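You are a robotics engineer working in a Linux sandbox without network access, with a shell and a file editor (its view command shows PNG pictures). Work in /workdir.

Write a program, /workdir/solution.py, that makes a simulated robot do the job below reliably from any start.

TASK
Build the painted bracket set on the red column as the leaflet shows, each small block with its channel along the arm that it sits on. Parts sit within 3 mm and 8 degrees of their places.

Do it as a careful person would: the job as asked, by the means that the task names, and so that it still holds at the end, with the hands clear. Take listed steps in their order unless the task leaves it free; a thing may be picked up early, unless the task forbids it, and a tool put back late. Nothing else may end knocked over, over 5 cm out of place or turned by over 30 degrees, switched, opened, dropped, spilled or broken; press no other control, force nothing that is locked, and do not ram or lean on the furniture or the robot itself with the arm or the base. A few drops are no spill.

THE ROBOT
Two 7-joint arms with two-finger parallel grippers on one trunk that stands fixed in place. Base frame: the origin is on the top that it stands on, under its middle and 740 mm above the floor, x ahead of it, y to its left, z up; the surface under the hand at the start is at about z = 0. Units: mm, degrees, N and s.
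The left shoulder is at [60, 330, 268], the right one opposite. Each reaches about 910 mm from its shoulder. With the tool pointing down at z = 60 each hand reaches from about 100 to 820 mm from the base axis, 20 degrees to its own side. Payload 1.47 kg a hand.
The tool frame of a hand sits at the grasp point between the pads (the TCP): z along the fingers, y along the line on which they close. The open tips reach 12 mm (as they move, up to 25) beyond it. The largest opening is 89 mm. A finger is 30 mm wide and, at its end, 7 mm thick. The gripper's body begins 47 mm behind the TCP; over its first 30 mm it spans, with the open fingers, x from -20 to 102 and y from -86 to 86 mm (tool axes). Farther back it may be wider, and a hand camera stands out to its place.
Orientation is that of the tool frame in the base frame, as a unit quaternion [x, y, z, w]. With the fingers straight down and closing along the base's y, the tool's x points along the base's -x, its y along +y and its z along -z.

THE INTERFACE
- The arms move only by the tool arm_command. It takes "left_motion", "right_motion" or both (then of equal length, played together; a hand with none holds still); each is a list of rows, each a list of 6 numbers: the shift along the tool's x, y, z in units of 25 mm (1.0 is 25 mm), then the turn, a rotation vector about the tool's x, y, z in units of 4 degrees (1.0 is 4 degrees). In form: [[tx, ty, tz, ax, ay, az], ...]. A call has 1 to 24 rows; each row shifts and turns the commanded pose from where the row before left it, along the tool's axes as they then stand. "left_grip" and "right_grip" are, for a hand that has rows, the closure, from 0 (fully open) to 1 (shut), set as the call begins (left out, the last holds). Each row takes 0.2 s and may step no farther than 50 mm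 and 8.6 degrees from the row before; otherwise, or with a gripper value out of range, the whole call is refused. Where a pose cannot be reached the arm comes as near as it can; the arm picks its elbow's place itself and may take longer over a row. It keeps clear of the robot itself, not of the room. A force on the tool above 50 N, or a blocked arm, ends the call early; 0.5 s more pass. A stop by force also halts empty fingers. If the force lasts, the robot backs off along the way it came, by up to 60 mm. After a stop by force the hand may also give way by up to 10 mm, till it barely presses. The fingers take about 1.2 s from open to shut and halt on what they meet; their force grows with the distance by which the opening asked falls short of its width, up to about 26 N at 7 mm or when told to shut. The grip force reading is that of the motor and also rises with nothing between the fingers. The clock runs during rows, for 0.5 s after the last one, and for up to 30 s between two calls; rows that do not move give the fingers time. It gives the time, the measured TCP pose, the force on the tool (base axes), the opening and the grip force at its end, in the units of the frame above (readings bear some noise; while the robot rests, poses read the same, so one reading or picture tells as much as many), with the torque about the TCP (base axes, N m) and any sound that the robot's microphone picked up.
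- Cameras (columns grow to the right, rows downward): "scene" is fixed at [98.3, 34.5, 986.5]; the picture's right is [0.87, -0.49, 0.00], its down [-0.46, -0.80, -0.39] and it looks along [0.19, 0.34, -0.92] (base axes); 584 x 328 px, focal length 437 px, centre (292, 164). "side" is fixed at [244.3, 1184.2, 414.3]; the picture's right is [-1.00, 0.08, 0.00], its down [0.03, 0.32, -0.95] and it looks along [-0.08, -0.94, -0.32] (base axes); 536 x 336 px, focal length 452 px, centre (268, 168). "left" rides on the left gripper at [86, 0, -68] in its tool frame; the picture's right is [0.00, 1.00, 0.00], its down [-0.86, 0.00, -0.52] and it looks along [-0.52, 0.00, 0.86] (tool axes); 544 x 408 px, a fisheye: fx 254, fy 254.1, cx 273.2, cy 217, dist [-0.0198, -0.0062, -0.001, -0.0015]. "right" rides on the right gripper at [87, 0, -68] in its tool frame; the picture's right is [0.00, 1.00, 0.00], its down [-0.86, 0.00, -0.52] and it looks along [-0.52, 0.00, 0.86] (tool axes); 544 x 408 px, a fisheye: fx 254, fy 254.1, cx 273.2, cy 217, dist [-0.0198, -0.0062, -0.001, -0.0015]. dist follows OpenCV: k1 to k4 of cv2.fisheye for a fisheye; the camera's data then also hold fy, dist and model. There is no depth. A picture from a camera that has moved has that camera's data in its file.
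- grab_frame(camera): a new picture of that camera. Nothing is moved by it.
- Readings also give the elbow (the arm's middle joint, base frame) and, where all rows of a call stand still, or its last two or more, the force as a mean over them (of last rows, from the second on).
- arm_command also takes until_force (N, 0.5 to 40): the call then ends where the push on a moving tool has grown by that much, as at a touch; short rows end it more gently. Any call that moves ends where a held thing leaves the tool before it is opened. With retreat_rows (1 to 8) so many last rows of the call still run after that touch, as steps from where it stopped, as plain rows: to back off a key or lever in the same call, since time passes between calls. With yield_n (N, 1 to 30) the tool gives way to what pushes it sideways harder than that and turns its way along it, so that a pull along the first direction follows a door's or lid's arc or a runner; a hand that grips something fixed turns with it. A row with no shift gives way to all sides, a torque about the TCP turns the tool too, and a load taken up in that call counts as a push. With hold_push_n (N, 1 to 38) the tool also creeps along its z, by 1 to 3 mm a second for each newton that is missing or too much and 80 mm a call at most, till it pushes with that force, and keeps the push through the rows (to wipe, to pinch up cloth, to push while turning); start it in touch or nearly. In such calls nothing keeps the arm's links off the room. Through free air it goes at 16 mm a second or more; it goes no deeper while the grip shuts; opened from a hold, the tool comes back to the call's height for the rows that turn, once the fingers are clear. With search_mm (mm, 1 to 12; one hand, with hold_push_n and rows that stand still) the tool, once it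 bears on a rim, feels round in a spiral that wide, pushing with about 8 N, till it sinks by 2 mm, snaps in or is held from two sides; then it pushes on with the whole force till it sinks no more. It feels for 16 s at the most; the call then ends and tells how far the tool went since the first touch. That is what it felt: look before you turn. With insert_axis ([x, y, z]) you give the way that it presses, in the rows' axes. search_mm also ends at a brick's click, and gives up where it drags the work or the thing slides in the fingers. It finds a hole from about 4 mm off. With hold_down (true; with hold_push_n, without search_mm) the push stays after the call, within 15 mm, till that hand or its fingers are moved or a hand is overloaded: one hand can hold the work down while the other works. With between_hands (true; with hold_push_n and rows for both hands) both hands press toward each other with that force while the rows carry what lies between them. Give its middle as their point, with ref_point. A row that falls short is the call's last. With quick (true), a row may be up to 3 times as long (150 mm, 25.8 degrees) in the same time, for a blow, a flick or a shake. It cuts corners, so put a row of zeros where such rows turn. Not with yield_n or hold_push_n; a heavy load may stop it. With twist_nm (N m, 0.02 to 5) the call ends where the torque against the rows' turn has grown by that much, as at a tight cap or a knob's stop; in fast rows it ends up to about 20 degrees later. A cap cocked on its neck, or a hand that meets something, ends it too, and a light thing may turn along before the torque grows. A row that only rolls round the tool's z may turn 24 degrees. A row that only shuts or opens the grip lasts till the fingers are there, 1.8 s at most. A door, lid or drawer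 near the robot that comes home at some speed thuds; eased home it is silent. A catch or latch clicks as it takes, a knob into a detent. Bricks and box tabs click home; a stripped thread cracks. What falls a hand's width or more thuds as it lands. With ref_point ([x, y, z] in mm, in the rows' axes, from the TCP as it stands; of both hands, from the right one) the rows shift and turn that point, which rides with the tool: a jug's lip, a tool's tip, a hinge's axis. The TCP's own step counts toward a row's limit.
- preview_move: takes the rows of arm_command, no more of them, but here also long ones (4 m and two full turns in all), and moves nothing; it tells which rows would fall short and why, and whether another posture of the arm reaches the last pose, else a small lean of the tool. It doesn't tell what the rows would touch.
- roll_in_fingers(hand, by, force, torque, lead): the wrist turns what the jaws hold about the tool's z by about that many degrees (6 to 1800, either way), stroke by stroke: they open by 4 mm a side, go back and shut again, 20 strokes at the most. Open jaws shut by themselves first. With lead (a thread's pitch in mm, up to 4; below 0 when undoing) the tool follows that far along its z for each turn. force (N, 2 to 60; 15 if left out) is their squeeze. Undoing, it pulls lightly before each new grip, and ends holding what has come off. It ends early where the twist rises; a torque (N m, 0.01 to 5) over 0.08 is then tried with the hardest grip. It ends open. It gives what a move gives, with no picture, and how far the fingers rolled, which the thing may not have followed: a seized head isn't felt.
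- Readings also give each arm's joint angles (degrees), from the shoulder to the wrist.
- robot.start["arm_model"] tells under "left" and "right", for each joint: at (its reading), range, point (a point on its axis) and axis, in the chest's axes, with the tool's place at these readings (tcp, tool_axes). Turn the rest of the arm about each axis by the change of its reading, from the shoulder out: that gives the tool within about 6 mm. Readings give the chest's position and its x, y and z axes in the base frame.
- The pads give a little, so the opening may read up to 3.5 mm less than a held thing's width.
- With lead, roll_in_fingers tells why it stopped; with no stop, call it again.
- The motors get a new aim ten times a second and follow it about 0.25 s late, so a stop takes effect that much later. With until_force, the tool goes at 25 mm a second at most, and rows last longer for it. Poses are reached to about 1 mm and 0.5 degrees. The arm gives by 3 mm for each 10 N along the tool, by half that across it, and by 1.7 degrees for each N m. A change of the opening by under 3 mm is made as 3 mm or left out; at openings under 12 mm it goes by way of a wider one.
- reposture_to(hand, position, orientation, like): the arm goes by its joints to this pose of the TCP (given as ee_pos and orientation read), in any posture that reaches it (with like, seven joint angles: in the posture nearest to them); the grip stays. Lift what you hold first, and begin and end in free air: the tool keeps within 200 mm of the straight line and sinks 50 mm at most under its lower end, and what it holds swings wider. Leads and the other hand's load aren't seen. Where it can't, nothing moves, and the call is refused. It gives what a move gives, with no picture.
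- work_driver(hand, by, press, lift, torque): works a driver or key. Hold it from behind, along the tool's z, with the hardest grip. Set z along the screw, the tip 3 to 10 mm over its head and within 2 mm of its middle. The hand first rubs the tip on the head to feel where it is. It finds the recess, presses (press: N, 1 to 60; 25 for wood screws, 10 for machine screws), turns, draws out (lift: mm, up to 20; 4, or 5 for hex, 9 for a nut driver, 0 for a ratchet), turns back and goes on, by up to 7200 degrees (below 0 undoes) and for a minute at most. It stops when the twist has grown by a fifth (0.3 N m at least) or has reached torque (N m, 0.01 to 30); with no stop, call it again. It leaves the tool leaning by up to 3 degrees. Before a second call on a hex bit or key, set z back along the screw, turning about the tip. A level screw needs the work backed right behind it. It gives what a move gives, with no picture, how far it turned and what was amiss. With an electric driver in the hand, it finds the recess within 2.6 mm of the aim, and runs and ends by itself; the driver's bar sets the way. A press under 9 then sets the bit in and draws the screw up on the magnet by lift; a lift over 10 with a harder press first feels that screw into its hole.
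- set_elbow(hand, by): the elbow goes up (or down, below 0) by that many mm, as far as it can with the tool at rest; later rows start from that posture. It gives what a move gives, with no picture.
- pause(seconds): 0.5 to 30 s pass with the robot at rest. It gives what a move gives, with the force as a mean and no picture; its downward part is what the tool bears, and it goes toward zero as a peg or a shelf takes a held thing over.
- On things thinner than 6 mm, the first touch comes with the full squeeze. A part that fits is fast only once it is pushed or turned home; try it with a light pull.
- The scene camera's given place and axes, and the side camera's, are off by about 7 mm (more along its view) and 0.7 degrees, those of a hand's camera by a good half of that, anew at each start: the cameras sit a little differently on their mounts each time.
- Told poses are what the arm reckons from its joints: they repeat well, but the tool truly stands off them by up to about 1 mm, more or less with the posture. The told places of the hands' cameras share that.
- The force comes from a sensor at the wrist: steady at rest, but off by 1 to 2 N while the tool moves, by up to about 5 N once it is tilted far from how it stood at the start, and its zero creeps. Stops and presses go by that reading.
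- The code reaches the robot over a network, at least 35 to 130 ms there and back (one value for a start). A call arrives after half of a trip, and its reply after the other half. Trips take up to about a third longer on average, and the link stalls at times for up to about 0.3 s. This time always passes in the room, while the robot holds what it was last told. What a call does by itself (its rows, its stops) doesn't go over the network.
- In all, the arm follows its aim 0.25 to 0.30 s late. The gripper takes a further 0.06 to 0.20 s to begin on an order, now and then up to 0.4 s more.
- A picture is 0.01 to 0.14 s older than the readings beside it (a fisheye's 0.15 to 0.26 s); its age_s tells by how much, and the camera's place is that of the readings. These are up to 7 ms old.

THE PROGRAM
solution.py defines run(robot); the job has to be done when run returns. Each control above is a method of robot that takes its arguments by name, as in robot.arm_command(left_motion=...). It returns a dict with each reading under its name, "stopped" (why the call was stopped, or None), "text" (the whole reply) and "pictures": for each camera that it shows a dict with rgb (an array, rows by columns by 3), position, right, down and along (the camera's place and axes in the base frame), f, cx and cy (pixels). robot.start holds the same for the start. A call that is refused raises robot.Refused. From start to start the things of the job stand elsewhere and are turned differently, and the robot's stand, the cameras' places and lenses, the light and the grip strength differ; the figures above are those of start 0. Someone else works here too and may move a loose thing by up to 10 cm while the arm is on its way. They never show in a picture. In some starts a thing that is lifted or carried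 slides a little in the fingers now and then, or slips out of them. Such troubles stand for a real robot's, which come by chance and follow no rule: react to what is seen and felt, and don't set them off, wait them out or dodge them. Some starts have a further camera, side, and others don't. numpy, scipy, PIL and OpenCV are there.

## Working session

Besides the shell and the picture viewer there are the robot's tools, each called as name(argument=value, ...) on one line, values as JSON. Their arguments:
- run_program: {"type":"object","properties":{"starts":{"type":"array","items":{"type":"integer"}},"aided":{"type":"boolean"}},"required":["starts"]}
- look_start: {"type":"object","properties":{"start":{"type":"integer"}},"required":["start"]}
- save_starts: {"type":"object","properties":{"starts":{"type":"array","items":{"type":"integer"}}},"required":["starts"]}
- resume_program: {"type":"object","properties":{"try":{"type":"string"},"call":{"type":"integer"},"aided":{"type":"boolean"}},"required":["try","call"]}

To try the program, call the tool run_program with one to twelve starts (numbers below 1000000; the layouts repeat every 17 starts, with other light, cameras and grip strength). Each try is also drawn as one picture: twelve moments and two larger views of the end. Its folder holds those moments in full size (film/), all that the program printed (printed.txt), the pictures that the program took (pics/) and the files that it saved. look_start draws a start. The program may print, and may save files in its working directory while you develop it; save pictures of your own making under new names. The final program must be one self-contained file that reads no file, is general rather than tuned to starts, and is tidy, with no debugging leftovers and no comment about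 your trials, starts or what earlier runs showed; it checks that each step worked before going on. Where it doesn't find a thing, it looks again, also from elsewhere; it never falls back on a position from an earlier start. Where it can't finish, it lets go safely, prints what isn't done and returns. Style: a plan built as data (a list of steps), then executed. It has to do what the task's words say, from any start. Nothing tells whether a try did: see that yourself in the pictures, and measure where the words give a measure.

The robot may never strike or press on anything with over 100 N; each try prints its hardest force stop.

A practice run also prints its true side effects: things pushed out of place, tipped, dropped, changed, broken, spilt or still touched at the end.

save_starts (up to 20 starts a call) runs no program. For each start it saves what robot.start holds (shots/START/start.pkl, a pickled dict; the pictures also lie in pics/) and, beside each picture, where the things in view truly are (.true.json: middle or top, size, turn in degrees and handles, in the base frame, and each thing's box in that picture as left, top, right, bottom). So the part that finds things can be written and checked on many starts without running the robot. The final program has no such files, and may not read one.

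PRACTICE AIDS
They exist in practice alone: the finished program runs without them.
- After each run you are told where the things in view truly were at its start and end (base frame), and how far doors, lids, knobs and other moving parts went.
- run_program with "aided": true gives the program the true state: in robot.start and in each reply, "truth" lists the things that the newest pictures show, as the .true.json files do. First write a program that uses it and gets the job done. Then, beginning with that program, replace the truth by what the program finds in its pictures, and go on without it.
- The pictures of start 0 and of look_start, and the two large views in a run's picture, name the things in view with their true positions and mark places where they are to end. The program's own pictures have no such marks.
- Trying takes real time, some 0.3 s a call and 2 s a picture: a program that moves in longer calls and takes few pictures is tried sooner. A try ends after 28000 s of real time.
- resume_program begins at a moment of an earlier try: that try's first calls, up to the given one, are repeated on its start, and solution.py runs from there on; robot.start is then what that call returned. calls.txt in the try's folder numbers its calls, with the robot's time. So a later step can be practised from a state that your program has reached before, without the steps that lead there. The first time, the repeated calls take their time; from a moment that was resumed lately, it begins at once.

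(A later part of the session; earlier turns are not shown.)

View /workdir/v/scenes0.png

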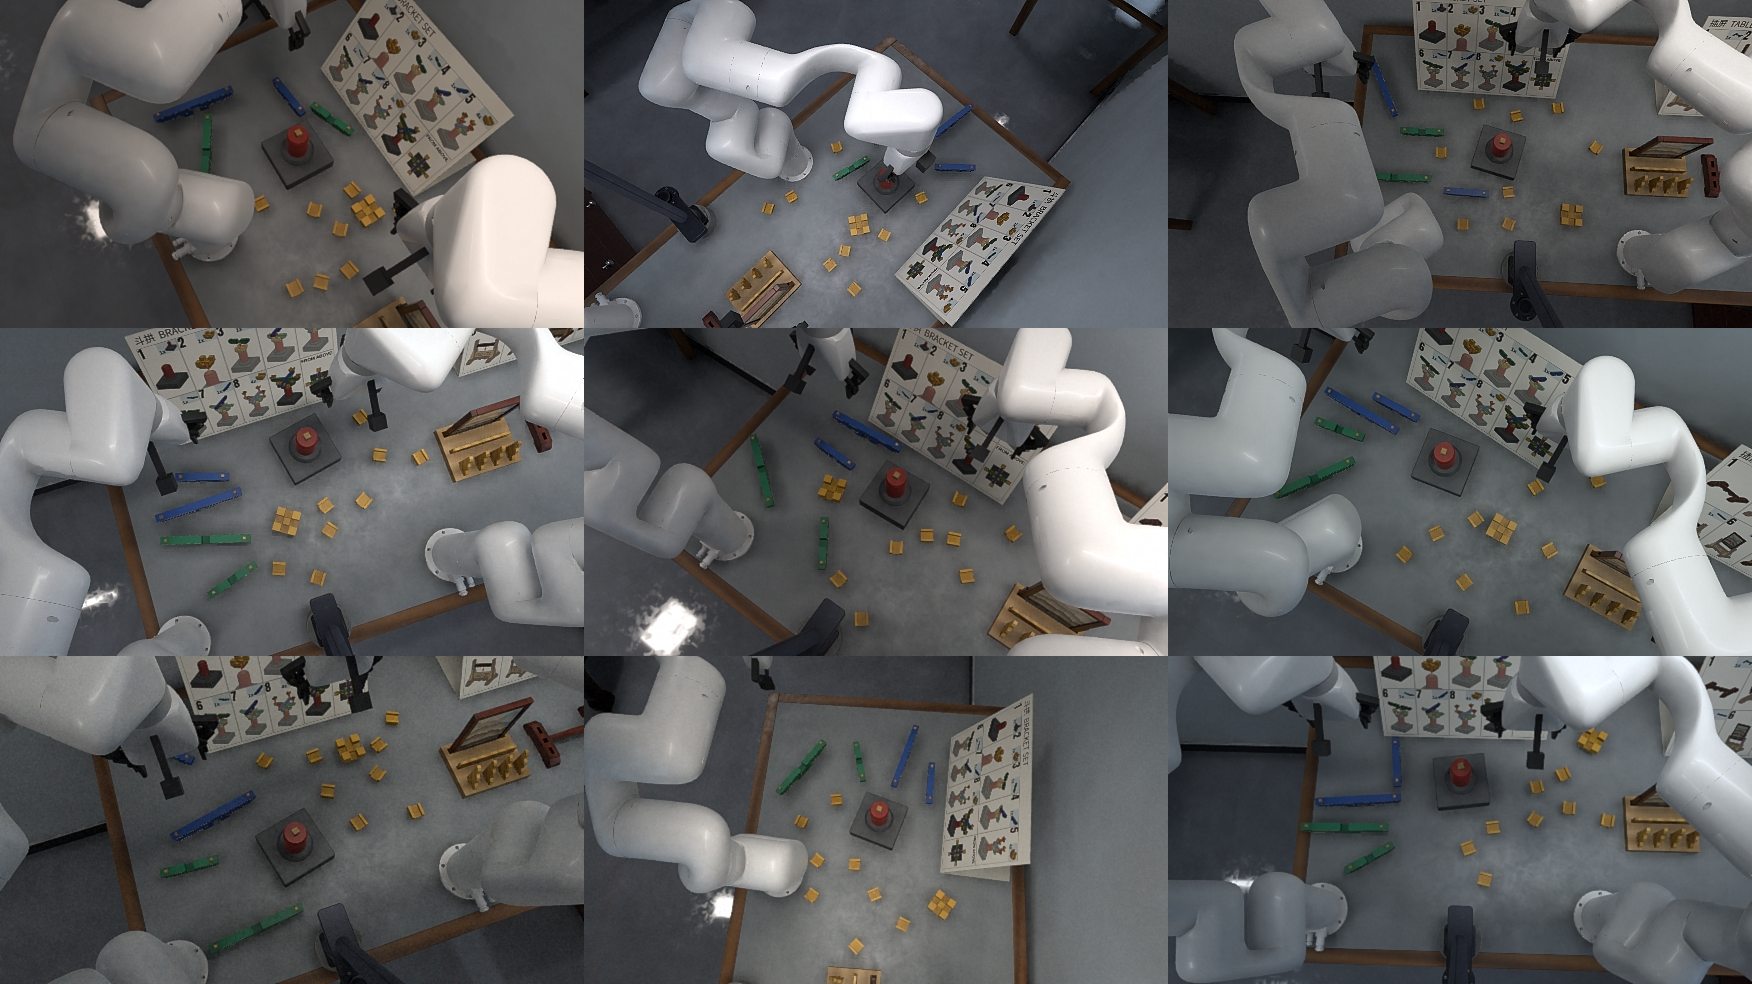

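View /workdir/v/scenes1.png

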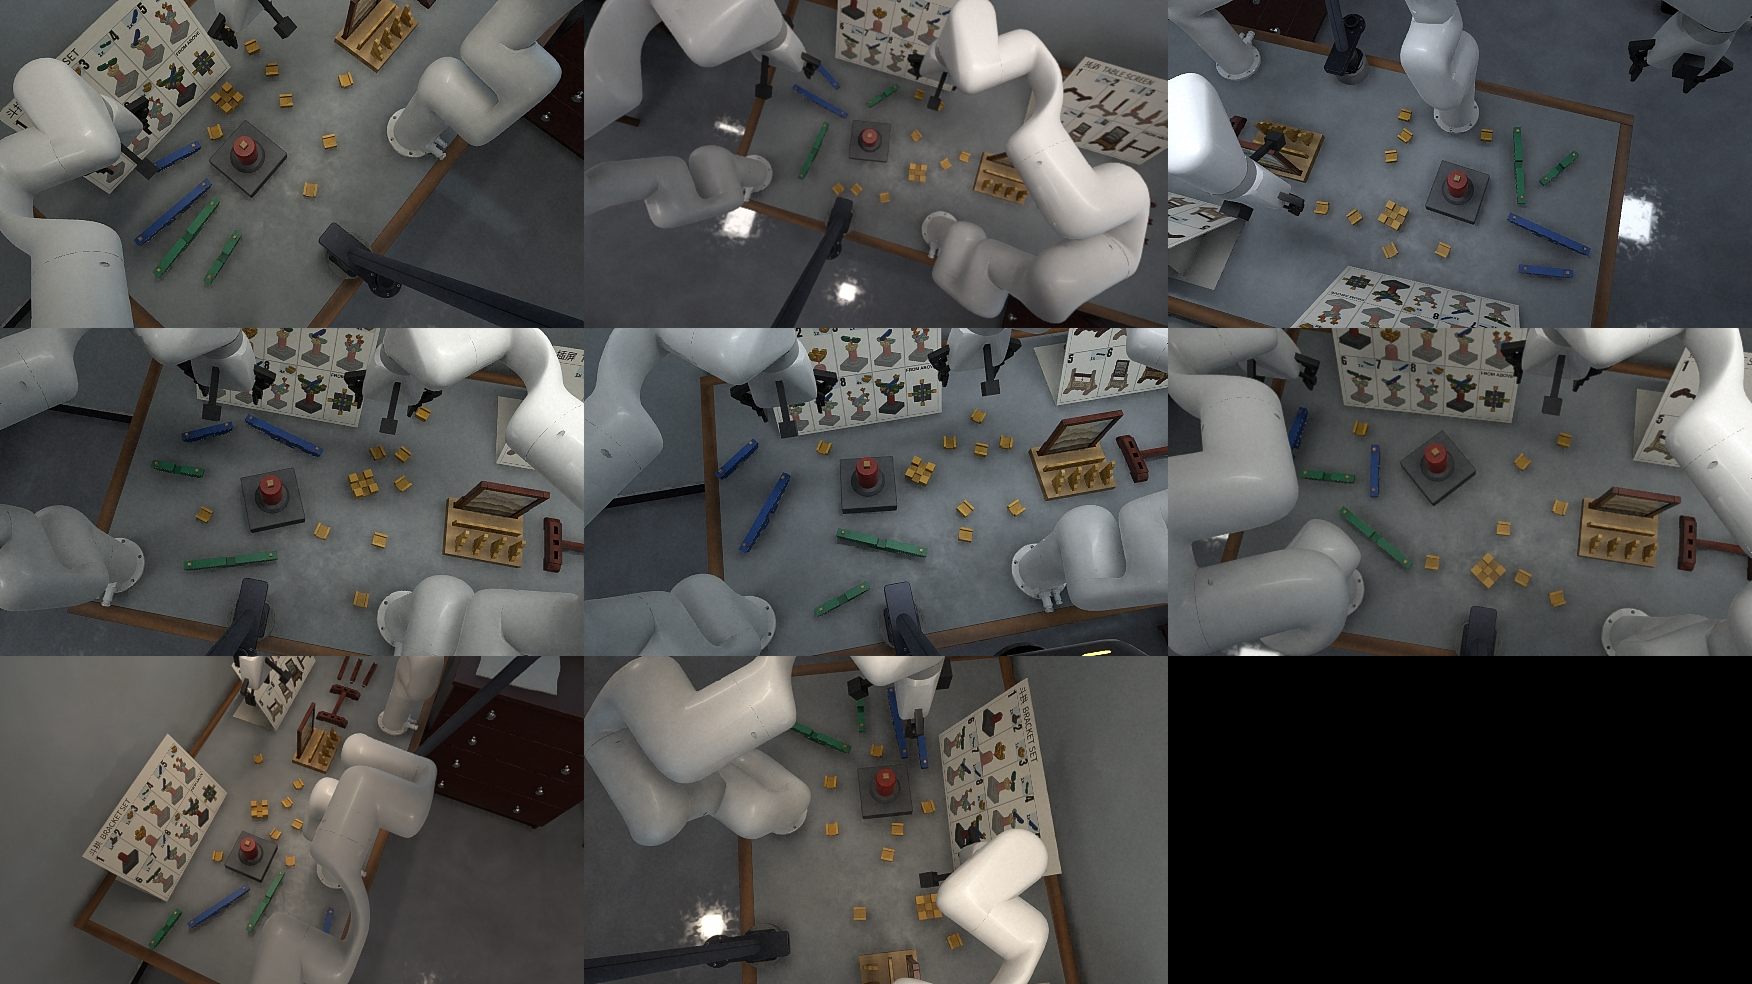

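```bash
cd /workdir; mkdir -p dev; cat > dev/xlib.py <<'EOF'
import numpy as np, pickle, math
from scipy.spatial.transform import Rotation as Rot
from PIL import Image

def down(yaw, pitch=0.0):
    """tool pointing down; yaw 0: camera behind (tool x = -base x); pitch>0 lifts fingers forward"""
    R0 = np.array([[-1,0,0],[0,1,0],[0,0,-1.]])
    return Rot.from_euler('z',yaw,degrees=True).as_matrix() @ Rot.from_euler('y',-pitch,degrees=True).as_matrix() @ R0

class X:
    def __init__(s, robot):
        s.r=robot; s.last=robot.start; s.n=0; s.log=[]
    def pose(s,h):
        return np.array(s.last[h+'_ee_pos']), Rot.from_quat(s.last[h+'_orientation']).as_matrix()
    def rows(s,p,R,p1,R1,step=45,turn=8):
        rv=Rot.from_matrix(R.T@R1).as_rotvec(degrees=True)
        n=max(1,math.ceil(np.linalg.norm(p1-p)/step),math.ceil(np.linalg.norm(rv)/turn))
        out=[];Rc=R
        for i in range(n):
            out.append([*(Rc.T@(p1-p)/n/25),*(rv/n/4)])
            Rc=Rc@Rot.from_rotvec(rv/n,degrees=True).as_matrix()
        return [[float(v) for v in r] for r in out]
    def go(s,h,p1,R1=None,grip=None,step=45,**kw):
        p,R=s.pose(h); p1=np.array(p1,float)
        if R1 is None: R1=R
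        rows=s.rows(p,R,p1,R1,step)
        for i in range(0,len(rows),24):
            a={h+'_motion':rows[i:i+24],**kw}
            if grip is not None: a[h+'_grip']=grip
            s.last=s.r.arm_command(**a)
        p,R=s.pose(h)
        print(h,'go',p1.round(1),'err',(p-p1).round(1),Rot.from_matrix(R1.T@R).as_rotvec(degrees=True).round(1),s.last['stopped'],s.last[h+'_force'],s.last[h+'_grip_width'],s.last[h+'_joint angles'],list(s.last.get('pictures',{})))
        return s.last
    def shot(s,c,tag=''):
        r=s.r.grab_frame(camera=c)
        s.log.append((tag,c,r)); 
        return r
    def save(s):
        pickle.dump(s.log,open('log.pkl','wb'))
EOF
cat dev/xlib.py > solution.py; cat >> solution.py <<'EOF'

def run(robot):
    x=X(robot)
    print([a for a in dir(robot) if not a.startswith('_')])
    x.go('right',[300,-300,330],down(0))
    for y in (130,0,-130):
        r=x.go('left',[540,y,240],down(0,20))
        r=x.shot('left','leaf')
    print(r['text']); print(r.keys())
    for y in (-130,0,130):
        r=x.go('left',[500,y,140],down(0,15))
        r=x.shot('left','leaf')
    r=x.go('left',[420,130,260],down(0))
    print(r['text'])
    # column
    x.go('left',[408,-78,200],down(0)); x.shot('left','col')
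    x.go('left',[408,-78,160],down(0)); x.shot('left','col')
    x.go('left',[300,19,200],down(0))
    x.go('left',[254,19,70],down(57)); x.shot('left','cap')
    x.go('left',[262,-82,60],down(20)); x.shot('left','small')
    x.go('left',[262,-82,200],down(20))
    x.go('left',[271,210,200],down(-16))
    x.go('left',[271,210,80],down(-16)); x.shot('left','long green')
    x.go('left',[353,203,80],down(0)); x.shot('left','long blue')
    x.go('left',[418,179,70],down(-17)); x.shot('left','short blue')
    x.go('left',[418,179,200],down(-17))
    x.save()
EOF
```

```text
(no output)
```

run_program(starts=[3], aided=true)

```text
start 3: the program ran to its end; ended at 35 s after 32 calls; force stops 0; side effects: none; picture: runs/002_start3/film.png
truly, at the start (base frame, mm): column plinth middle [408.0, -78.0, 69.0], turned -168.0 degrees; large cap block middle [254.0, 19.0, 18.0], turned 57.0 degrees; short green arm middle [164.0, 179.0, 17.0], turned 106.0 degrees; short blue arm middle [418.0, 179.0, 17.0], turned 73.0 degrees; small block middle [155.0, 69.0, 11.0], turned -111.0 degrees; small block middle [304.0, -340.0, 11.0], turned -169.0 degrees; small block middle [262.0, -82.0, 11.0], turned 110.0 degrees; small block middle [245.0, -173.0, 11.0], turned -59.0 degrees; long green arm middle [271.0, 210.0, 23.0], turned 74.0 degrees; long blue arm middle [353.0, 203.0, 23.0], turned -89.0 degrees; small block middle [203.0, -73.0, 11.0], turned 39.0 degrees; small block middle [339.0, -247.0, 11.0], turned 64.0 degrees; small block middle [107.0, -11.0, 11.0], turned 145.0 degrees; small block middle [444.0, -235.0, 11.0], turned 19.0 degrees; leaflet middle [612.0, 1.0, 133.0], turned -90.0 degrees; marble slab middle [338.0, -485.0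, 89.0], turned -90.0 degrees
truly, at the end (base frame, mm): column plinth middle [408.0, -78.0, 69.0], turned -168.0 degrees; large cap block middle [254.0, 19.0, 18.0], turned 57.0 degrees; short green arm middle [164.0, 179.0, 17.0], turned 106.0 degrees; short blue arm middle [418.0, 179.0, 17.0], turned 73.0 degrees; small block middle [155.0, 69.0, 11.0], turned -111.0 degrees; small block middle [304.0, -340.0, 11.0], turned -169.0 degrees; small block middle [262.0, -82.0, 11.0], turned 110.0 degrees; small block middle [245.0, -173.0, 11.0], turned -59.0 degrees; long green arm middle [271.0, 210.0, 23.0], turned 74.0 degrees; long blue arm middle [353.0, 203.0, 23.0], turned -89.0 degrees; small block middle [203.0, -73.0, 11.0], turned 39.0 degrees; small block middle [339.0, -247.0, 11.0], turned 64.0 degrees; small block middle [107.0, -11.0, 11.0], turned 145.0 degrees; small block middle [444.0, -235.0, 11.0], turned 19.0 degrees; leaflet middle [612.0, 1.0, 133.0], turned -90.0 degrees; marble slab middle [338.0, -485.0, 89.0], turned -90.0 degrees
 None [0.3, 0.0, 1.3] 88.8 [32.4, 2.0, -6.3, 134.8, -12.6, 30.4, -143.7] []
left go [420. 130. 260.] err [-0.4 -0.1  0.9] [ 0.1 -0.5  0.1] None [-0.2, 0.3, -0.2] 88.8 [39.5, -12.8, -9.5, 124.9, -2.4, 67.2, -148.9] []
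clock: 12.8
left_ee_pos: [419.6, 129.9, 260.9]
left_orientation: [0.001, 1.0, -0.001, 0.004]
left_force: [-0.2, 0.3, -0.2]
left_moment: [-0.03, -0.02, -0.01]
left_grip_width: 88.8
left_grip_force: 0.1
left_joint angles: [39.5, -12.8, -9.5, 124.9, -2.4, 67.2, -148.9]
left_elbow: [54.0, 346.0, 564.9]
right_ee_pos: [299.7, -300.3, 329.9]
right_orientation: [0.0, 1.0, 0.0, 0.002]
right_force: [-0.2, -0.1, -0.4]
right_moment: [0.01, -0.02, 0.0]
right_grip_width: 88.8
right_grip_force: 0.1
right_joint angles: [62.7, -59.8, -29.9, 136.3, -26.0, 98.8, -137.8]
right_elbow: [-23.1, -547.0, 454.9]
left joints allow a turn about the tool's z of: [30.0, -330.0]
chest position: [0.1, -0.2, 268.1]
chest axes: [[1.0, 0.0, 0.0], [0.0, 1.0, 0.0], [0.0, 0.0, 1.0]]
left go [408. -78. 200.] err [ 1.4  0.3 -0.2] [-0.1  0.2  0. ] None [0.1, 0.1, -0.1] 88.8 [48.0, 14.2, 1.5, 103.8, -0.3, 62.2, -130.4] []
left go [408. -78. 160.] err [0.2 0.3 0.3] [-0.1  0.2  0. ] None [-0.1, 0.5, -0.4] 88.8 [47.7, 16.4, 2.0, 107.5, -0.6, 56.3, -130.2] []
left go [300.  19. 200.] err [-0.2 -1.6 -1.1] [ 0.2 -0.2 -0.2] None [0.3, -0.1, -0.3] 88.8 [48.2, -12.7, 4.1, 135.4, 1.0, 57.0, -128.1] []
left go [254.  19.  70.] err [-0.8  0.2 -0.3] [-0.2  0.1 -0.2] None [-0.1, 0.2, 0.0] 88.8 [45.4, -2.5, 12.7, 149.7, 1.4, 32.8, -65.7] []
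left go [262. -82.  60.] err [-0.6  1.1  0.2] [-0.2 -0.   0.2] None [0.1, 0.1, 0.0] 88.8 [50.6, 14.0, 13.2, 130.7, -5.5, 36.0, -92.3] []
left go [262. -82. 200.] err [ 0.2 -0.9 -0.9] [ 0.2 -0.1  0.1] None [-0.1, 0.2, 0.0] 88.8 [48.6, -0.2, 15.4, 122.2, 0.0, 57.8, -96.2] []
left go [271. 210. 200.] err [ 0.3 -0.2  2.2] [ 0.   0.1 -0.1] None [0.2, 0.1, -0.5] 88.8 [41.1, -47.9, -10.1, 159.1, -8.0, 68.7, -158.7] []
left go [271. 210.  80.] err [-1.1  0.4 -0.4] [-0.2  0.1 -0.1] None [-0.3, 0.0, -0.1] 88.8 [40.6, -32.1, -13.9, 172.6, -11.9, 39.5, -158.0] []
left go [353. 203.  80.] err [-0.1  0.3  0.2] [ 0.  -0.5  0.3] None [0.1, -0.3, -0.1] 88.8 [39.2, -13.7, -16.9, 158.7, -7.3, 34.3, -151.4] []
left go [418. 179.  70.] err [ 0.2 -0.1 -1.2] [ 0.3  0.3 -0.1] None [0.0, -0.1, 0.1] 88.8 [42.5, 1.7, -19.7, 145.0, 1.7, 33.6, -175.5] []
left go [418. 179. 200.] err [0.2 0.1 0.8] [-0.1 -0.3 -0.1] None [-0.2, 0.0, -0.4] 88.8 [41.3, -14.5, -17.5, 136.1, -5.3, 57.6, -169.6] []
```

```bash
cd /workdir; ls -R runs/002_start3 | head -80; head -50 runs/002_start3/printed.txt; cat runs/002_start3/calls.txt | head -40; python3 -c "
import pickle
from PIL import Image
L=pickle.load(open('runs/002_start3/log.pkl','rb'))
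print(L[0][2].keys()); print(L[0][2].get('truth'))
for i,(t,c,r) in enumerate(L):
    Image.fromarray(r['pictures'][c]['rgb']).resize((1360,1020),Image.BICUBIC).save(f'v/e{i}.png')
    print(i,t)
"
```

```text
runs/002_start3:
calls.txt
film
film.png
log.pkl
pics
printed.txt
solution.py

runs/002_start3/film:
00_0s.png
01_7s.png
02_7s.png
03_13s.png
04_13s.png
05_18s.png
06_18s.png
07_26s.png
08_26s.png
09_31s.png
10_31s.png
11_35s.png

runs/002_start3/pics:
000_left.json
000_left.png
000_right.json
000_right.png
000_scene.json
000_scene.png
000_side.json
000_side.png
003_left.json
003_left.png
005_left.json
005_left.png
008_left.json
008_left.png
010_left.json
010_left.png
012_left.json
012_left.png
014_left.json
014_left.png
018_left.json
018_left.png
020_left.json
020_left.png
024_left.json
024_left.png
026_left.json
026_left.png
031_left.json
031_left.png
034_left.json
034_left.png
036_left.json
036_left.png
['Refused', 'start']
right go [ 300. -300.  330.] err [-0.4 -0.3  0.2] [-0.1 -0.5  0. ] None [-0.5, -0.6, 0.0] 88.8 [61.9, -59.8, -29.5, 136.5, -25.7, 98.4, -138.2] []
left go [540. 130. 240.] err [-0.2 -0.6 -0.1] [-0.2  0.3 -0.1] None [0.5, 0.1, 2.2] 88.8 [38.3, -2.5, -12.8, 123.7, -13.7, 41.7, -145.6] []
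left go [540.   0. 240.] err [0.6 0.5 0.9] [ 0.  -0.4  0. ] None [0.6, -0.4, 1.7] 88.8 [44.0, 10.1, -6.2, 108.0, -15.6, 46.7, -132.8] []
left go [ 540. -130.  240.] err [-1.1  0.4  1. ] [ 0.2  0.2 -0. ] None [0.0, 0.1, 2.1] 88.8 [51.2, 27.8, -4.1, 82.3, -14.8, 57.0, -125.5] []
taken
dict_keys(['stopped', 'text', 'taken', 'truth', 'pictures'])
left go [ 500. -130.  140.] err [ 0.6 -0.2 -0.9] [ 0.1 -0.3 -0. ] None [0.1, -0.3, 1.7] 88.8 [51.0, 30.1, -1.9, 94.1, -14.6, 46.6, -121.4] []
left go [500.   0. 140.] err [-1.   0.3  0.8] [0.  0.2 0.2] None [0.0, -0.2, 1.5] 88.8 [41.8, 13.8, -2.5, 118.5, -14.5, 37.0, -130.0] []
left go [500. 130. 140.] err [ 0.2 -0.4 -0.4] [-0.1  0.1  0. ] None [0.3, 0.0, 1.3] 88.8 [32.4, 2.0, -6.3, 134.8, -12.6, 30.4, -143.7] []
left go [420. 130. 260.] err [-0.4 -0.1  0.9] [ 0.1 -0.5  0.1] None [-0.2, 0.3, -0.2] 88.8 [39.5, -12.8, -9.5, 124.9, -2.4, 67.2, -148.9] []
clock: 12.8
left_ee_pos: [419.6, 129.9, 260.9]
left_orientation: [0.001, 1.0, -0.001, 0.004]
left_force: [-0.2, 0.3, -0.2]
left_moment: [-0.03, -0.02, -0.01]
left_grip_width: 88.8
left_grip_force: 0.1
left_joint angles: [39.5, -12.8, -9.5, 124.9, -2.4, 67.2, -148.9]
left_elbow: [54.0, 346.0, 564.9]
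right_ee_pos: [299.7, -300.3, 329.9]
right_orientation: [0.0, 1.0, 0.0, 0.002]
right_force: [-0.2, -0.1, -0.4]
right_moment: [0.01, -0.02, 0.0]
right_grip_width: 88.8
right_grip_force: 0.1
right_joint angles: [62.7, -59.8, -29.9, 136.3, -26.0, 98.8, -137.8]
right_elbow: [-23.1, -547.0, 454.9]
left joints allow a turn about the tool's z of: [30.0, -330.0]
chest position: [0.1, -0.2, 268.1]
chest axes: [[1.0, 0.0, 0.0], [0.0, 1.0, 0.0], [0.0, 0.0, 1.0]]
left go [408. -78. 200.] err [ 1.4  0.3 -0.2] [-0.1  0.2  0. ] None [0.1, 0.1, -0.1] 88.8 [48.0, 14.2, 1.5, 103.8, -0.3, 62.2, -130.4] []
left go [408. -78. 160.] err [0.2 0.3 0.3] [-0.1  0.2  0. ] None [-0.1, 0.5, -0.4] 88.8 [47.7, 16.4, 2.0, 107.5, -0.6, 56.3, -130.2] []
left go [300.  19. 200.] err [-0.2 -1.6 -1.1] [ 0.2 -0.2 -0.2] None [0.3, -0.1, -0.3] 88.8 [48.2, -12.7, 4.1, 135.4, 1.0, 57.0, -128.1] []
left go [254.  19.  70.] err [-0.8  0.2 -0.3] [-0.2  0.1 -0.2] None [-0.1, 0.2, 0.0] 88.8 [45.4, -2.5, 12.7, 149.7, 1.4, 32.8, -65.7] []
left go [262. -82.  60.] err [-0.6  1.1  0.2] [-0.2 -0.   0.2] None [0.1, 0.1, 0.0] 88.8 [50.6, 14.0, 13.2, 130.7, -5.5, 36.0, -92.3] []
left go [262. -82. 200.] err [ 0.2 -0.9 -0.9] [ 0.2 -0.1  0.1] None [-0.1, 0.2, 0.0] 88.8 [48.6, -0.2, 15.4, 122.2, 0.0, 57.8, -96.2] []
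left go [271. 210. 200.] err [ 0.3 -0.2  2.2] [ 0.   0.1 -0.1] None [0.2, 0.1, -0.5] 88.8 [41.1, -47.9, -10.1, 159.1, -8.0, 68.7, -158.7] []
left go [271. 210.  80.] err [-1.1  0.4 -0.4] [-0.2  0.1 -0.1] None [-0.3, 0.0, -0.1] 88.8 [40.6, -32.1, -13.9, 172.6, -11.9, 39.5, -158.0] []
left go [353. 203.  80.] err [-0.1  0.3  0.2] [ 0.  -0.5  0.3] None [0.1, -0.3, -0.1] 88.8 [39.2, -13.7, -16.9, 158.7, -7.3, 34.3, -151.4] []
left go [418. 179.  70.] err [ 0.2 -0.1 -1.2] [ 0.3  0.3 -0.1] None [0.0, -0.1, 0.1] 88.8 [42.5, 1.7, -19.7, 145.0, 1.7, 33.6, -175.5] []
left go [418. 179. 200.] err [0.2 0.1 0.8] [-0.1 -0.3 -0.1] None [-0.2, 0.0, -0.4] 88.8 [41.3, -14.5, -17.5, 136.1, -5.3, 57.6, -169.6] []
1 1.6 s arm_command
2 3.0 s arm_command
3 3.1 s grab_frame
4 4.3 s arm_command
5 4.4 s grab_frame
6 6.5 s arm_command
7 6.6 s grab_frame
8 8.7 s arm_command
9 8.7 s grab_frame
10 10.0 s arm_command
11 10.0 s grab_frame
12 11.3 s arm_command
13 11.4 s grab_frame
14 12.8 s arm_command
15 15.2 s arm_command
16 15.3 s grab_frame
17 16.1 s arm_command
18 16.2 s grab_frame
19 18.4 s arm_command
20 20.6 s arm_command
21 20.7 s grab_frame
22 23.2 s arm_command
23 23.3 s grab_frame
24 25.5 s arm_command
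25 28.3 s arm_command
26 29.5 s arm_command
27 29.6 s grab_frame
28 31.4 s arm_command
29 31.5 s grab_frame
30 32.7 s arm_command
31 32.8 s grab_frame
32 34.9 s arm_command
dict_keys(['stopped', 'text', 'taken', 'truth', 'pictures'])
[{'name': 'column plinth', 'centre': [408.0, -78.0, 69.0], 'size': [130.0, 130.0, 137.0], 'yaw': -168.0, 'tilt': 0, 'foot_top_z': [0.0, 137.0]}, {'name': 'large cap block', 'centre': [254.0, 19.0, 18.0], 'size': [56.0, 56.0, 35.0], 'yaw': 57.0, 'tilt': 0, 'foot_top_z': [0.0, 35.0]}, {'name': 'short green arm', 'centre': [164.0, 179.0, 17.0], 'size': [128.0, 18.0, 33.0], 'yaw': 106.0, 'tilt': 0, 'foot_top_z': [0.0, 33.0]}, {'name': 'short blue arm', 'centre': [418.0, 179.0, 17.0], 'size': [128.0, 18.0, 33.0], 'yaw': 73.0, 'tilt': 0, 'foot_top_z': [0.0, 33.0]}, {'name': 'small block', 'centre': [155.0, 69.0, 11.0], 'size': [30.0, 30.0, 21.0], 'yaw': -111.0, 'tilt': 0, 'foot_top_z': [0.0, 21.0]}, {'name': 'small block', 'centre': [304.0, -340.0, 11.0], 'size': [30.0, 30.0, 21.0], 'yaw': -169.0, 'tilt': 0, 'foot_top_z': [0.0, 21.0]}, {'name': 'small block', 'centre': [262.0, -82.0, 11.0], 'size': [30.0, 30.0, 21.0], 'yaw': 110.0, 'tilt': 0, 'foot_top_z': [0.0, 21.0]}, {'name': 'small block', 'centre': [245.0, -173.0, 11.0], 'size': [30.0, 30.0, 21.0], 'yaw': -59.0, 'tilt': 0, 'foot_top_z': [0.0, 21.0]}, {'name': 'long green arm', 'centre': [271.0, 210.0, 23.0], 'size': [208.0, 18.0, 45.0], 'yaw': 74.0, 'tilt': 0, 'foot_top_z': [0.0, 45.0]}, {'name': 'long blue arm', 'centre': [353.0, 203.0, 23.0], 'size': [208.0, 18.0, 45.0], 'yaw': -89.0, 'tilt': 0, 'foot_top_z': [0.0, 45.0]}, {'name': 'small block', 'centre': [203.0, -73.0, 11.0], 'size': [30.0, 30.0, 21.0], 'yaw': 39.0, 'tilt': 0, 'foot_top_z': [0.0, 21.0]}, {'name': 'small block', 'centre':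 [339.0, -247.0, 11.0], 'size': [30.0, 30.0, 21.0], 'yaw': 64.0, 'tilt': 0, 'foot_top_z': [0.0, 21.0]}, {'name': 'small block', 'centre': [107.0, -11.0, 11.0], 'size': [30.0, 30.0, 21.0], 'yaw': 145.0, 'tilt': 0, 'foot_top_z': [0.0, 21.0]}, {'name': 'small block', 'centre': [444.0, -235.0, 11.0], 'size': [30.0, 30.0, 21.0], 'yaw': 19.0, 'tilt': 0, 'foot_top_z': [0.0, 21.0]}, {'name': 'leaflet', 'centre': [612.0, 1.0, 133.0], 'size': [420.0, 193.0, 265.0], 'yaw': -90.0, 'tilt': 0, 'foot_top_z': [0.0, 265.0]}, {'name': 'marble slab', 'centre': [338.0, -485.0, 89.0], 'size': [147.0, 14.0, 165.0], 'yaw': -90.0, 'tilt': 0, 'foot_top_z': [6.0, 171.0]}]
0 leaf
1 leaf
2 leaf
3 leaf
4 leaf
5 leaf
6 col
7 col
8 cap
9 small
10 long green
11 long blue
12 short blue
```

```bash
cd /workdir; python3 -c "
import pickle
from PIL import Image
L=pickle.load(open('runs/002_start3/log.pkl','rb'))
for i,(t,c,r) in enumerate(L):
    Image.fromarray(r['pictures'][c]['rgb']).rotate(180).resize((1360,1020),Image.BICUBIC).save(f'v/e{i}.png')
"
```

```text
(no output)
```

View /workdir/v/e1.png

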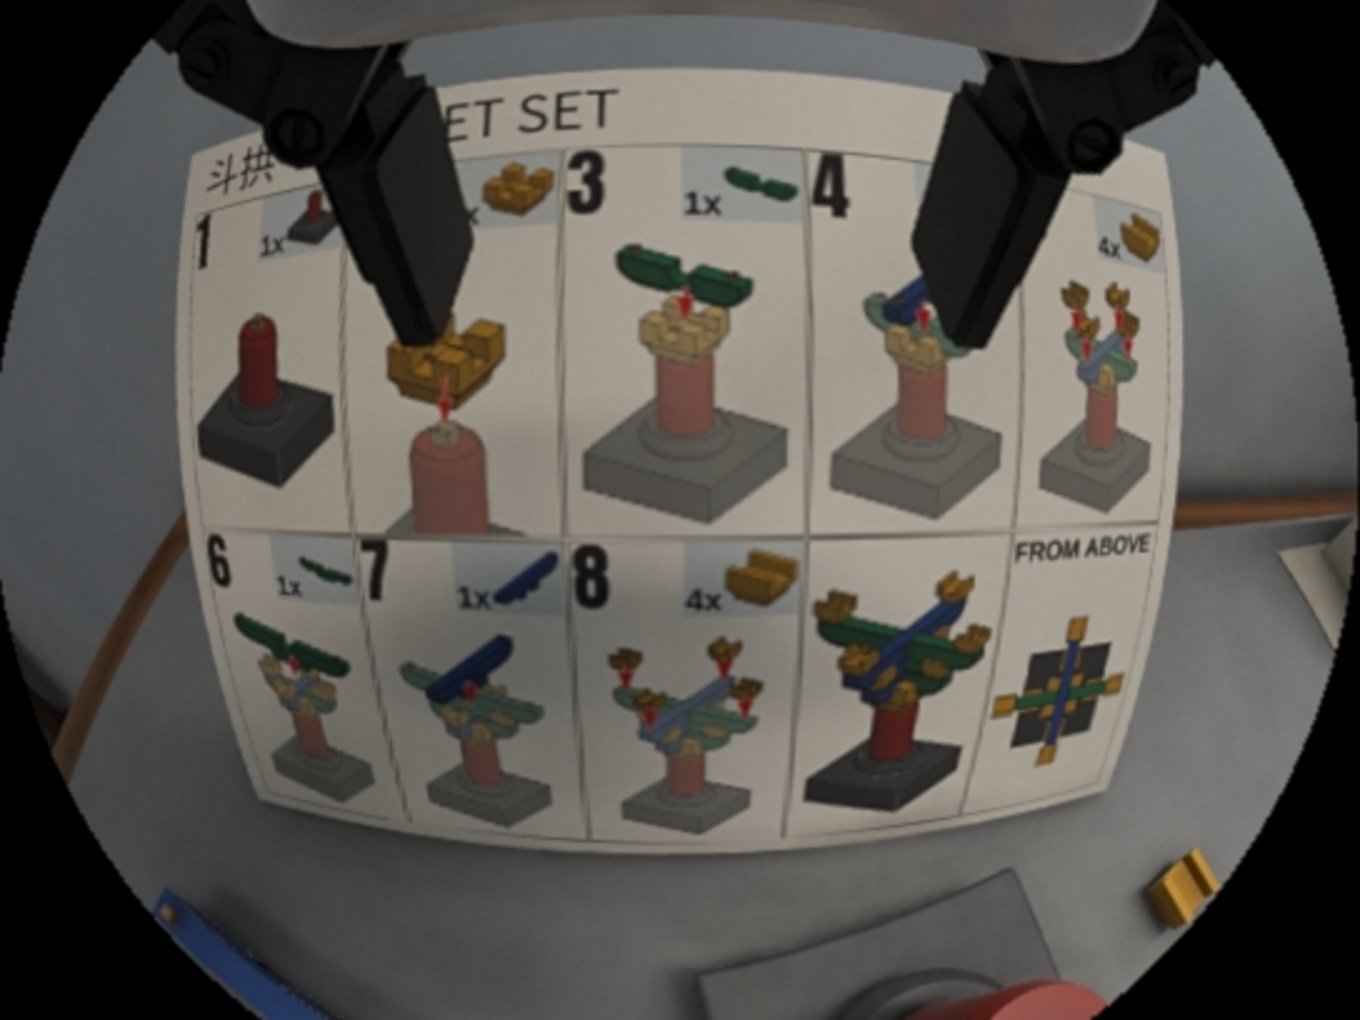

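View /workdir/v/e3.png

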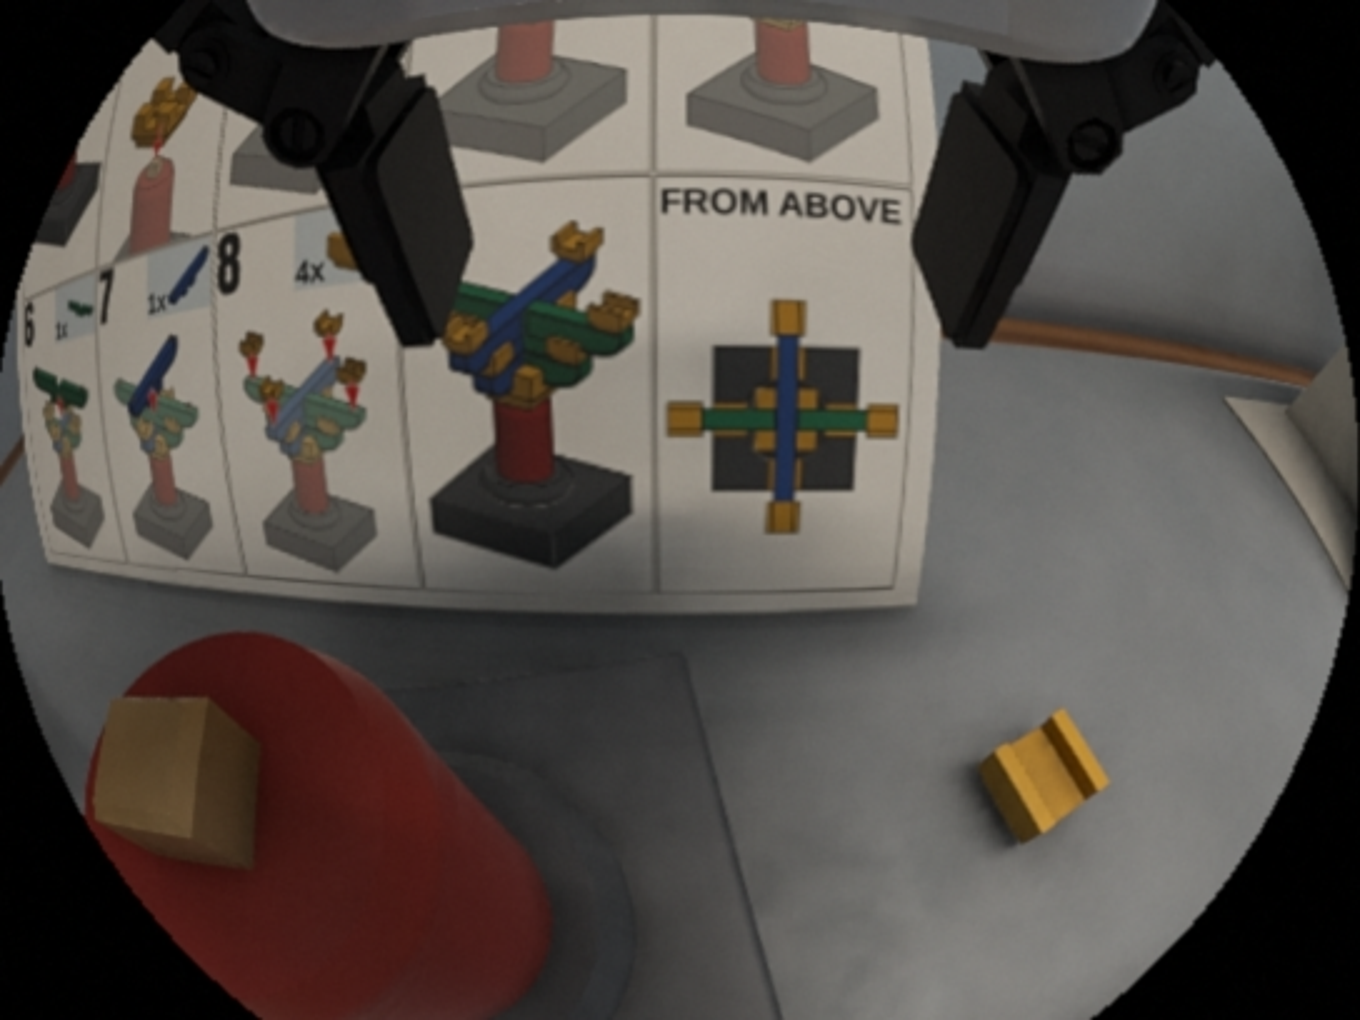

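```bash
cd /workdir; python3 -c "
import pickle
from PIL import Image
L=pickle.load(open('runs/002_start3/log.pkl','rb'))
def mont(idx,name):
    W=Image.new('RGB',(816*2,612*((len(idx)+1)//2)))
    for j,i in enumerate(idx):
        t,c,r=L[i]
        W.paste(Image.fromarray(r['pictures'][c]['rgb']).rotate(180).resize((816,612),Image.BICUBIC),((j%2)*816,(j//2)*612))
    W.save(name)
mont([7,8,9,10],'v/a.png'); mont([11,12,4,5],'v/b.png')
"
```

```text
(no output)
```

View /workdir/v/a.png

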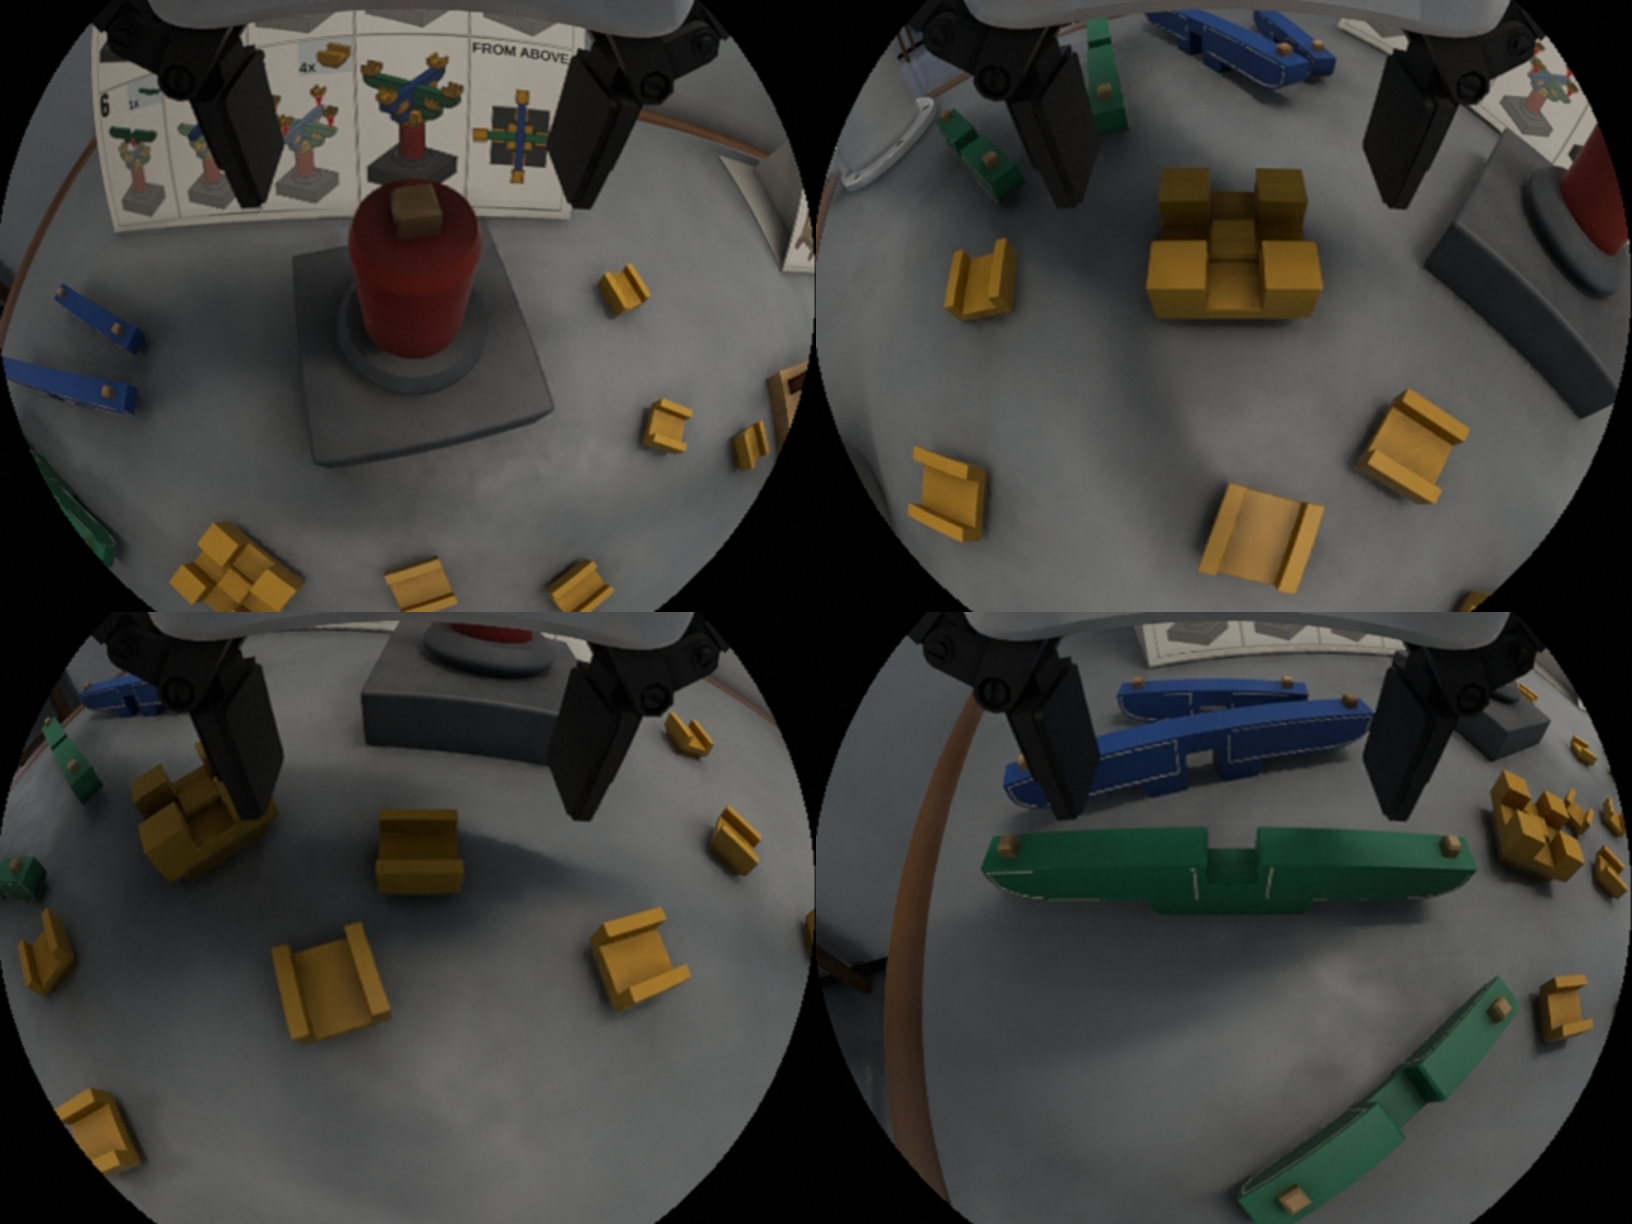

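View /workdir/v/b.png

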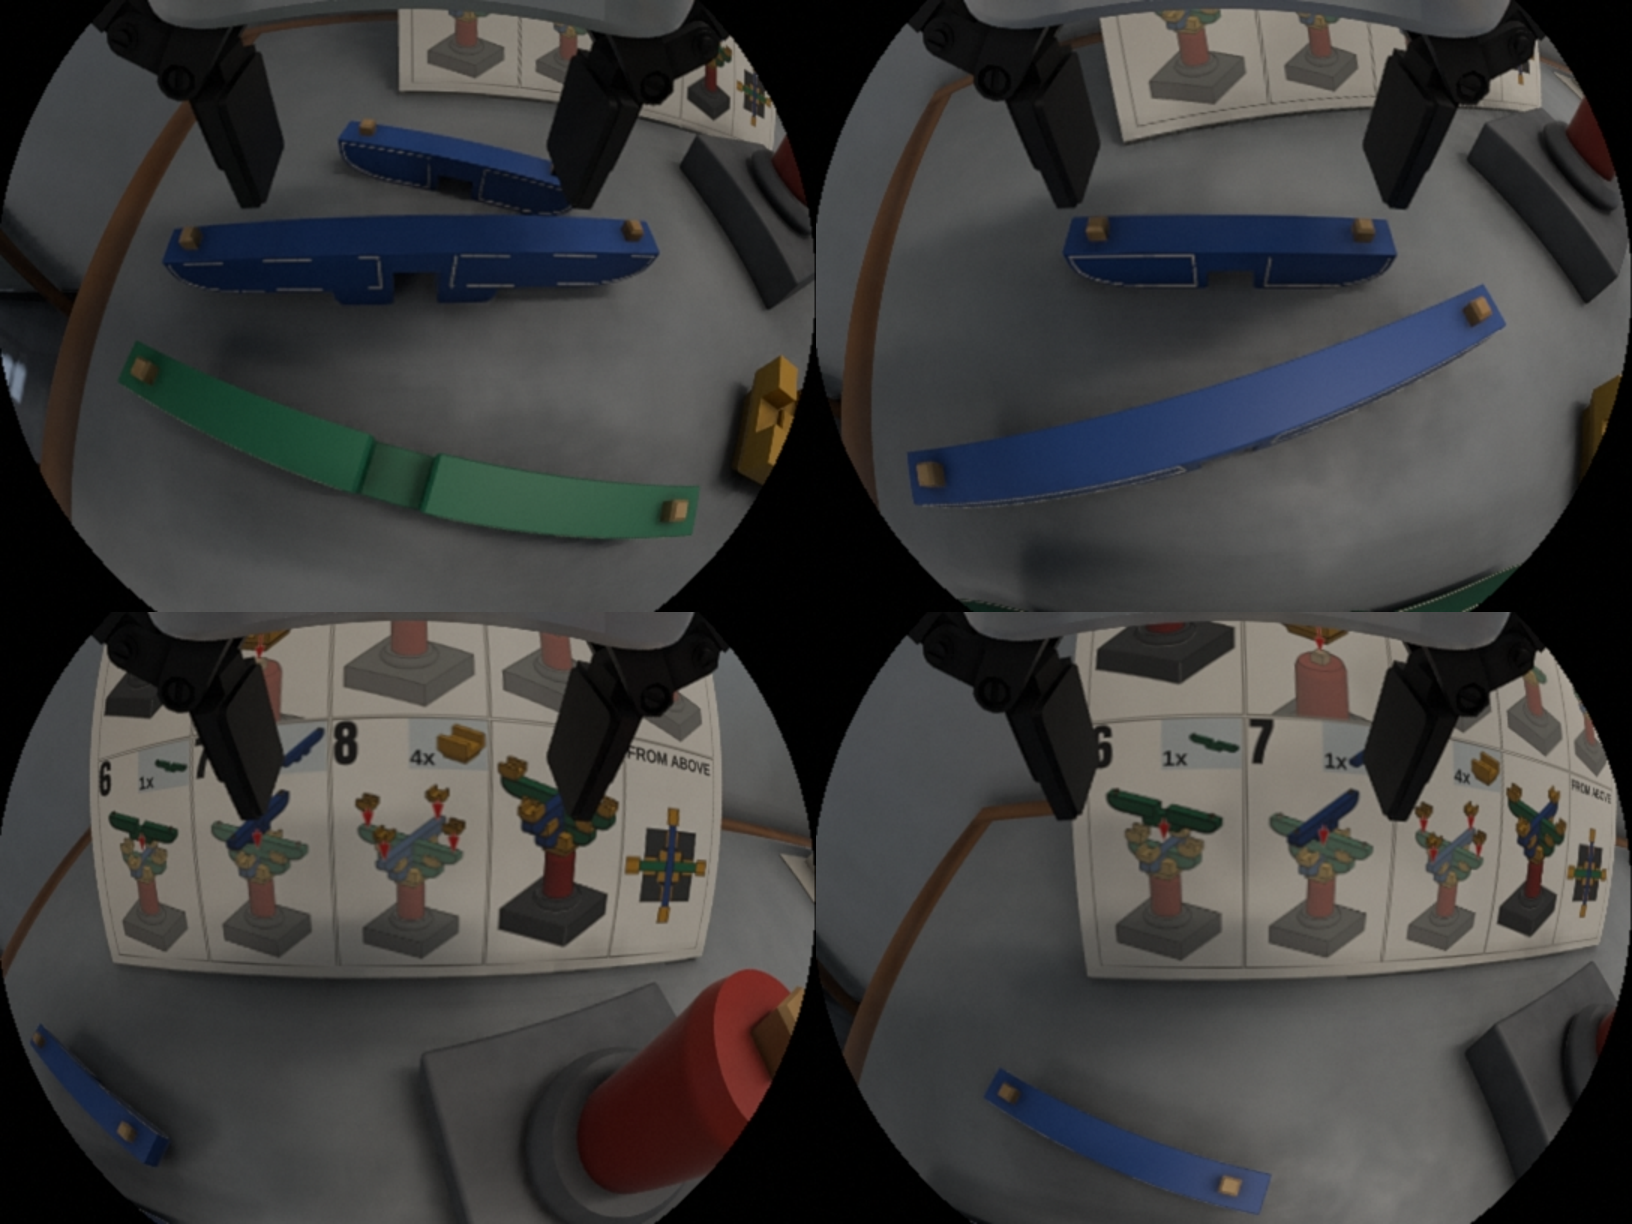

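look_start(start=3)

```text
clock: 0.0
left_ee_pos: [425.6, 181.3, 306.8]
left_orientation: [0.0, 1.0, 0.0, 0.0]
left_force: [0.0, 0.0, 0.0]
left_moment: [0.0, 0.0, 0.0]
left_grip_width: 88.8
left_grip_force: 0.1
left_joint angles: [39.3, -17.0, -14.8, 120.7, -4.4, 75.8, -153.8]
left_elbow: [40.0, 364.3, 563.0]
right_ee_pos: [431.6, -169.0, 266.4]
right_orientation: [-0.001, 1.0, 0.0, 0.001]
right_force: [0.0, 0.0, 0.0]
right_moment: [0.0, 0.0, 0.0]
right_grip_width: 88.8
right_grip_force: 0.0
right_joint angles: [82.6, -23.8, -51.3, 124.4, -19.4, 71.9, -140.0]
right_elbow: [89.0, -423.1, 548.8]
chest position: [0.1, -0.2, 268.1]
chest axes: [[1.0, 0.0004, 0.0], [-0.0004, 1.0, 0.0], [0.0, 0.0, 1.0]]
pictures: runs/003_start3/pics/000_scene.png, runs/003_start3/pics/000_right.png, runs/003_start3/pics/000_left.png, runs/003_start3/pics/000_side.png
```

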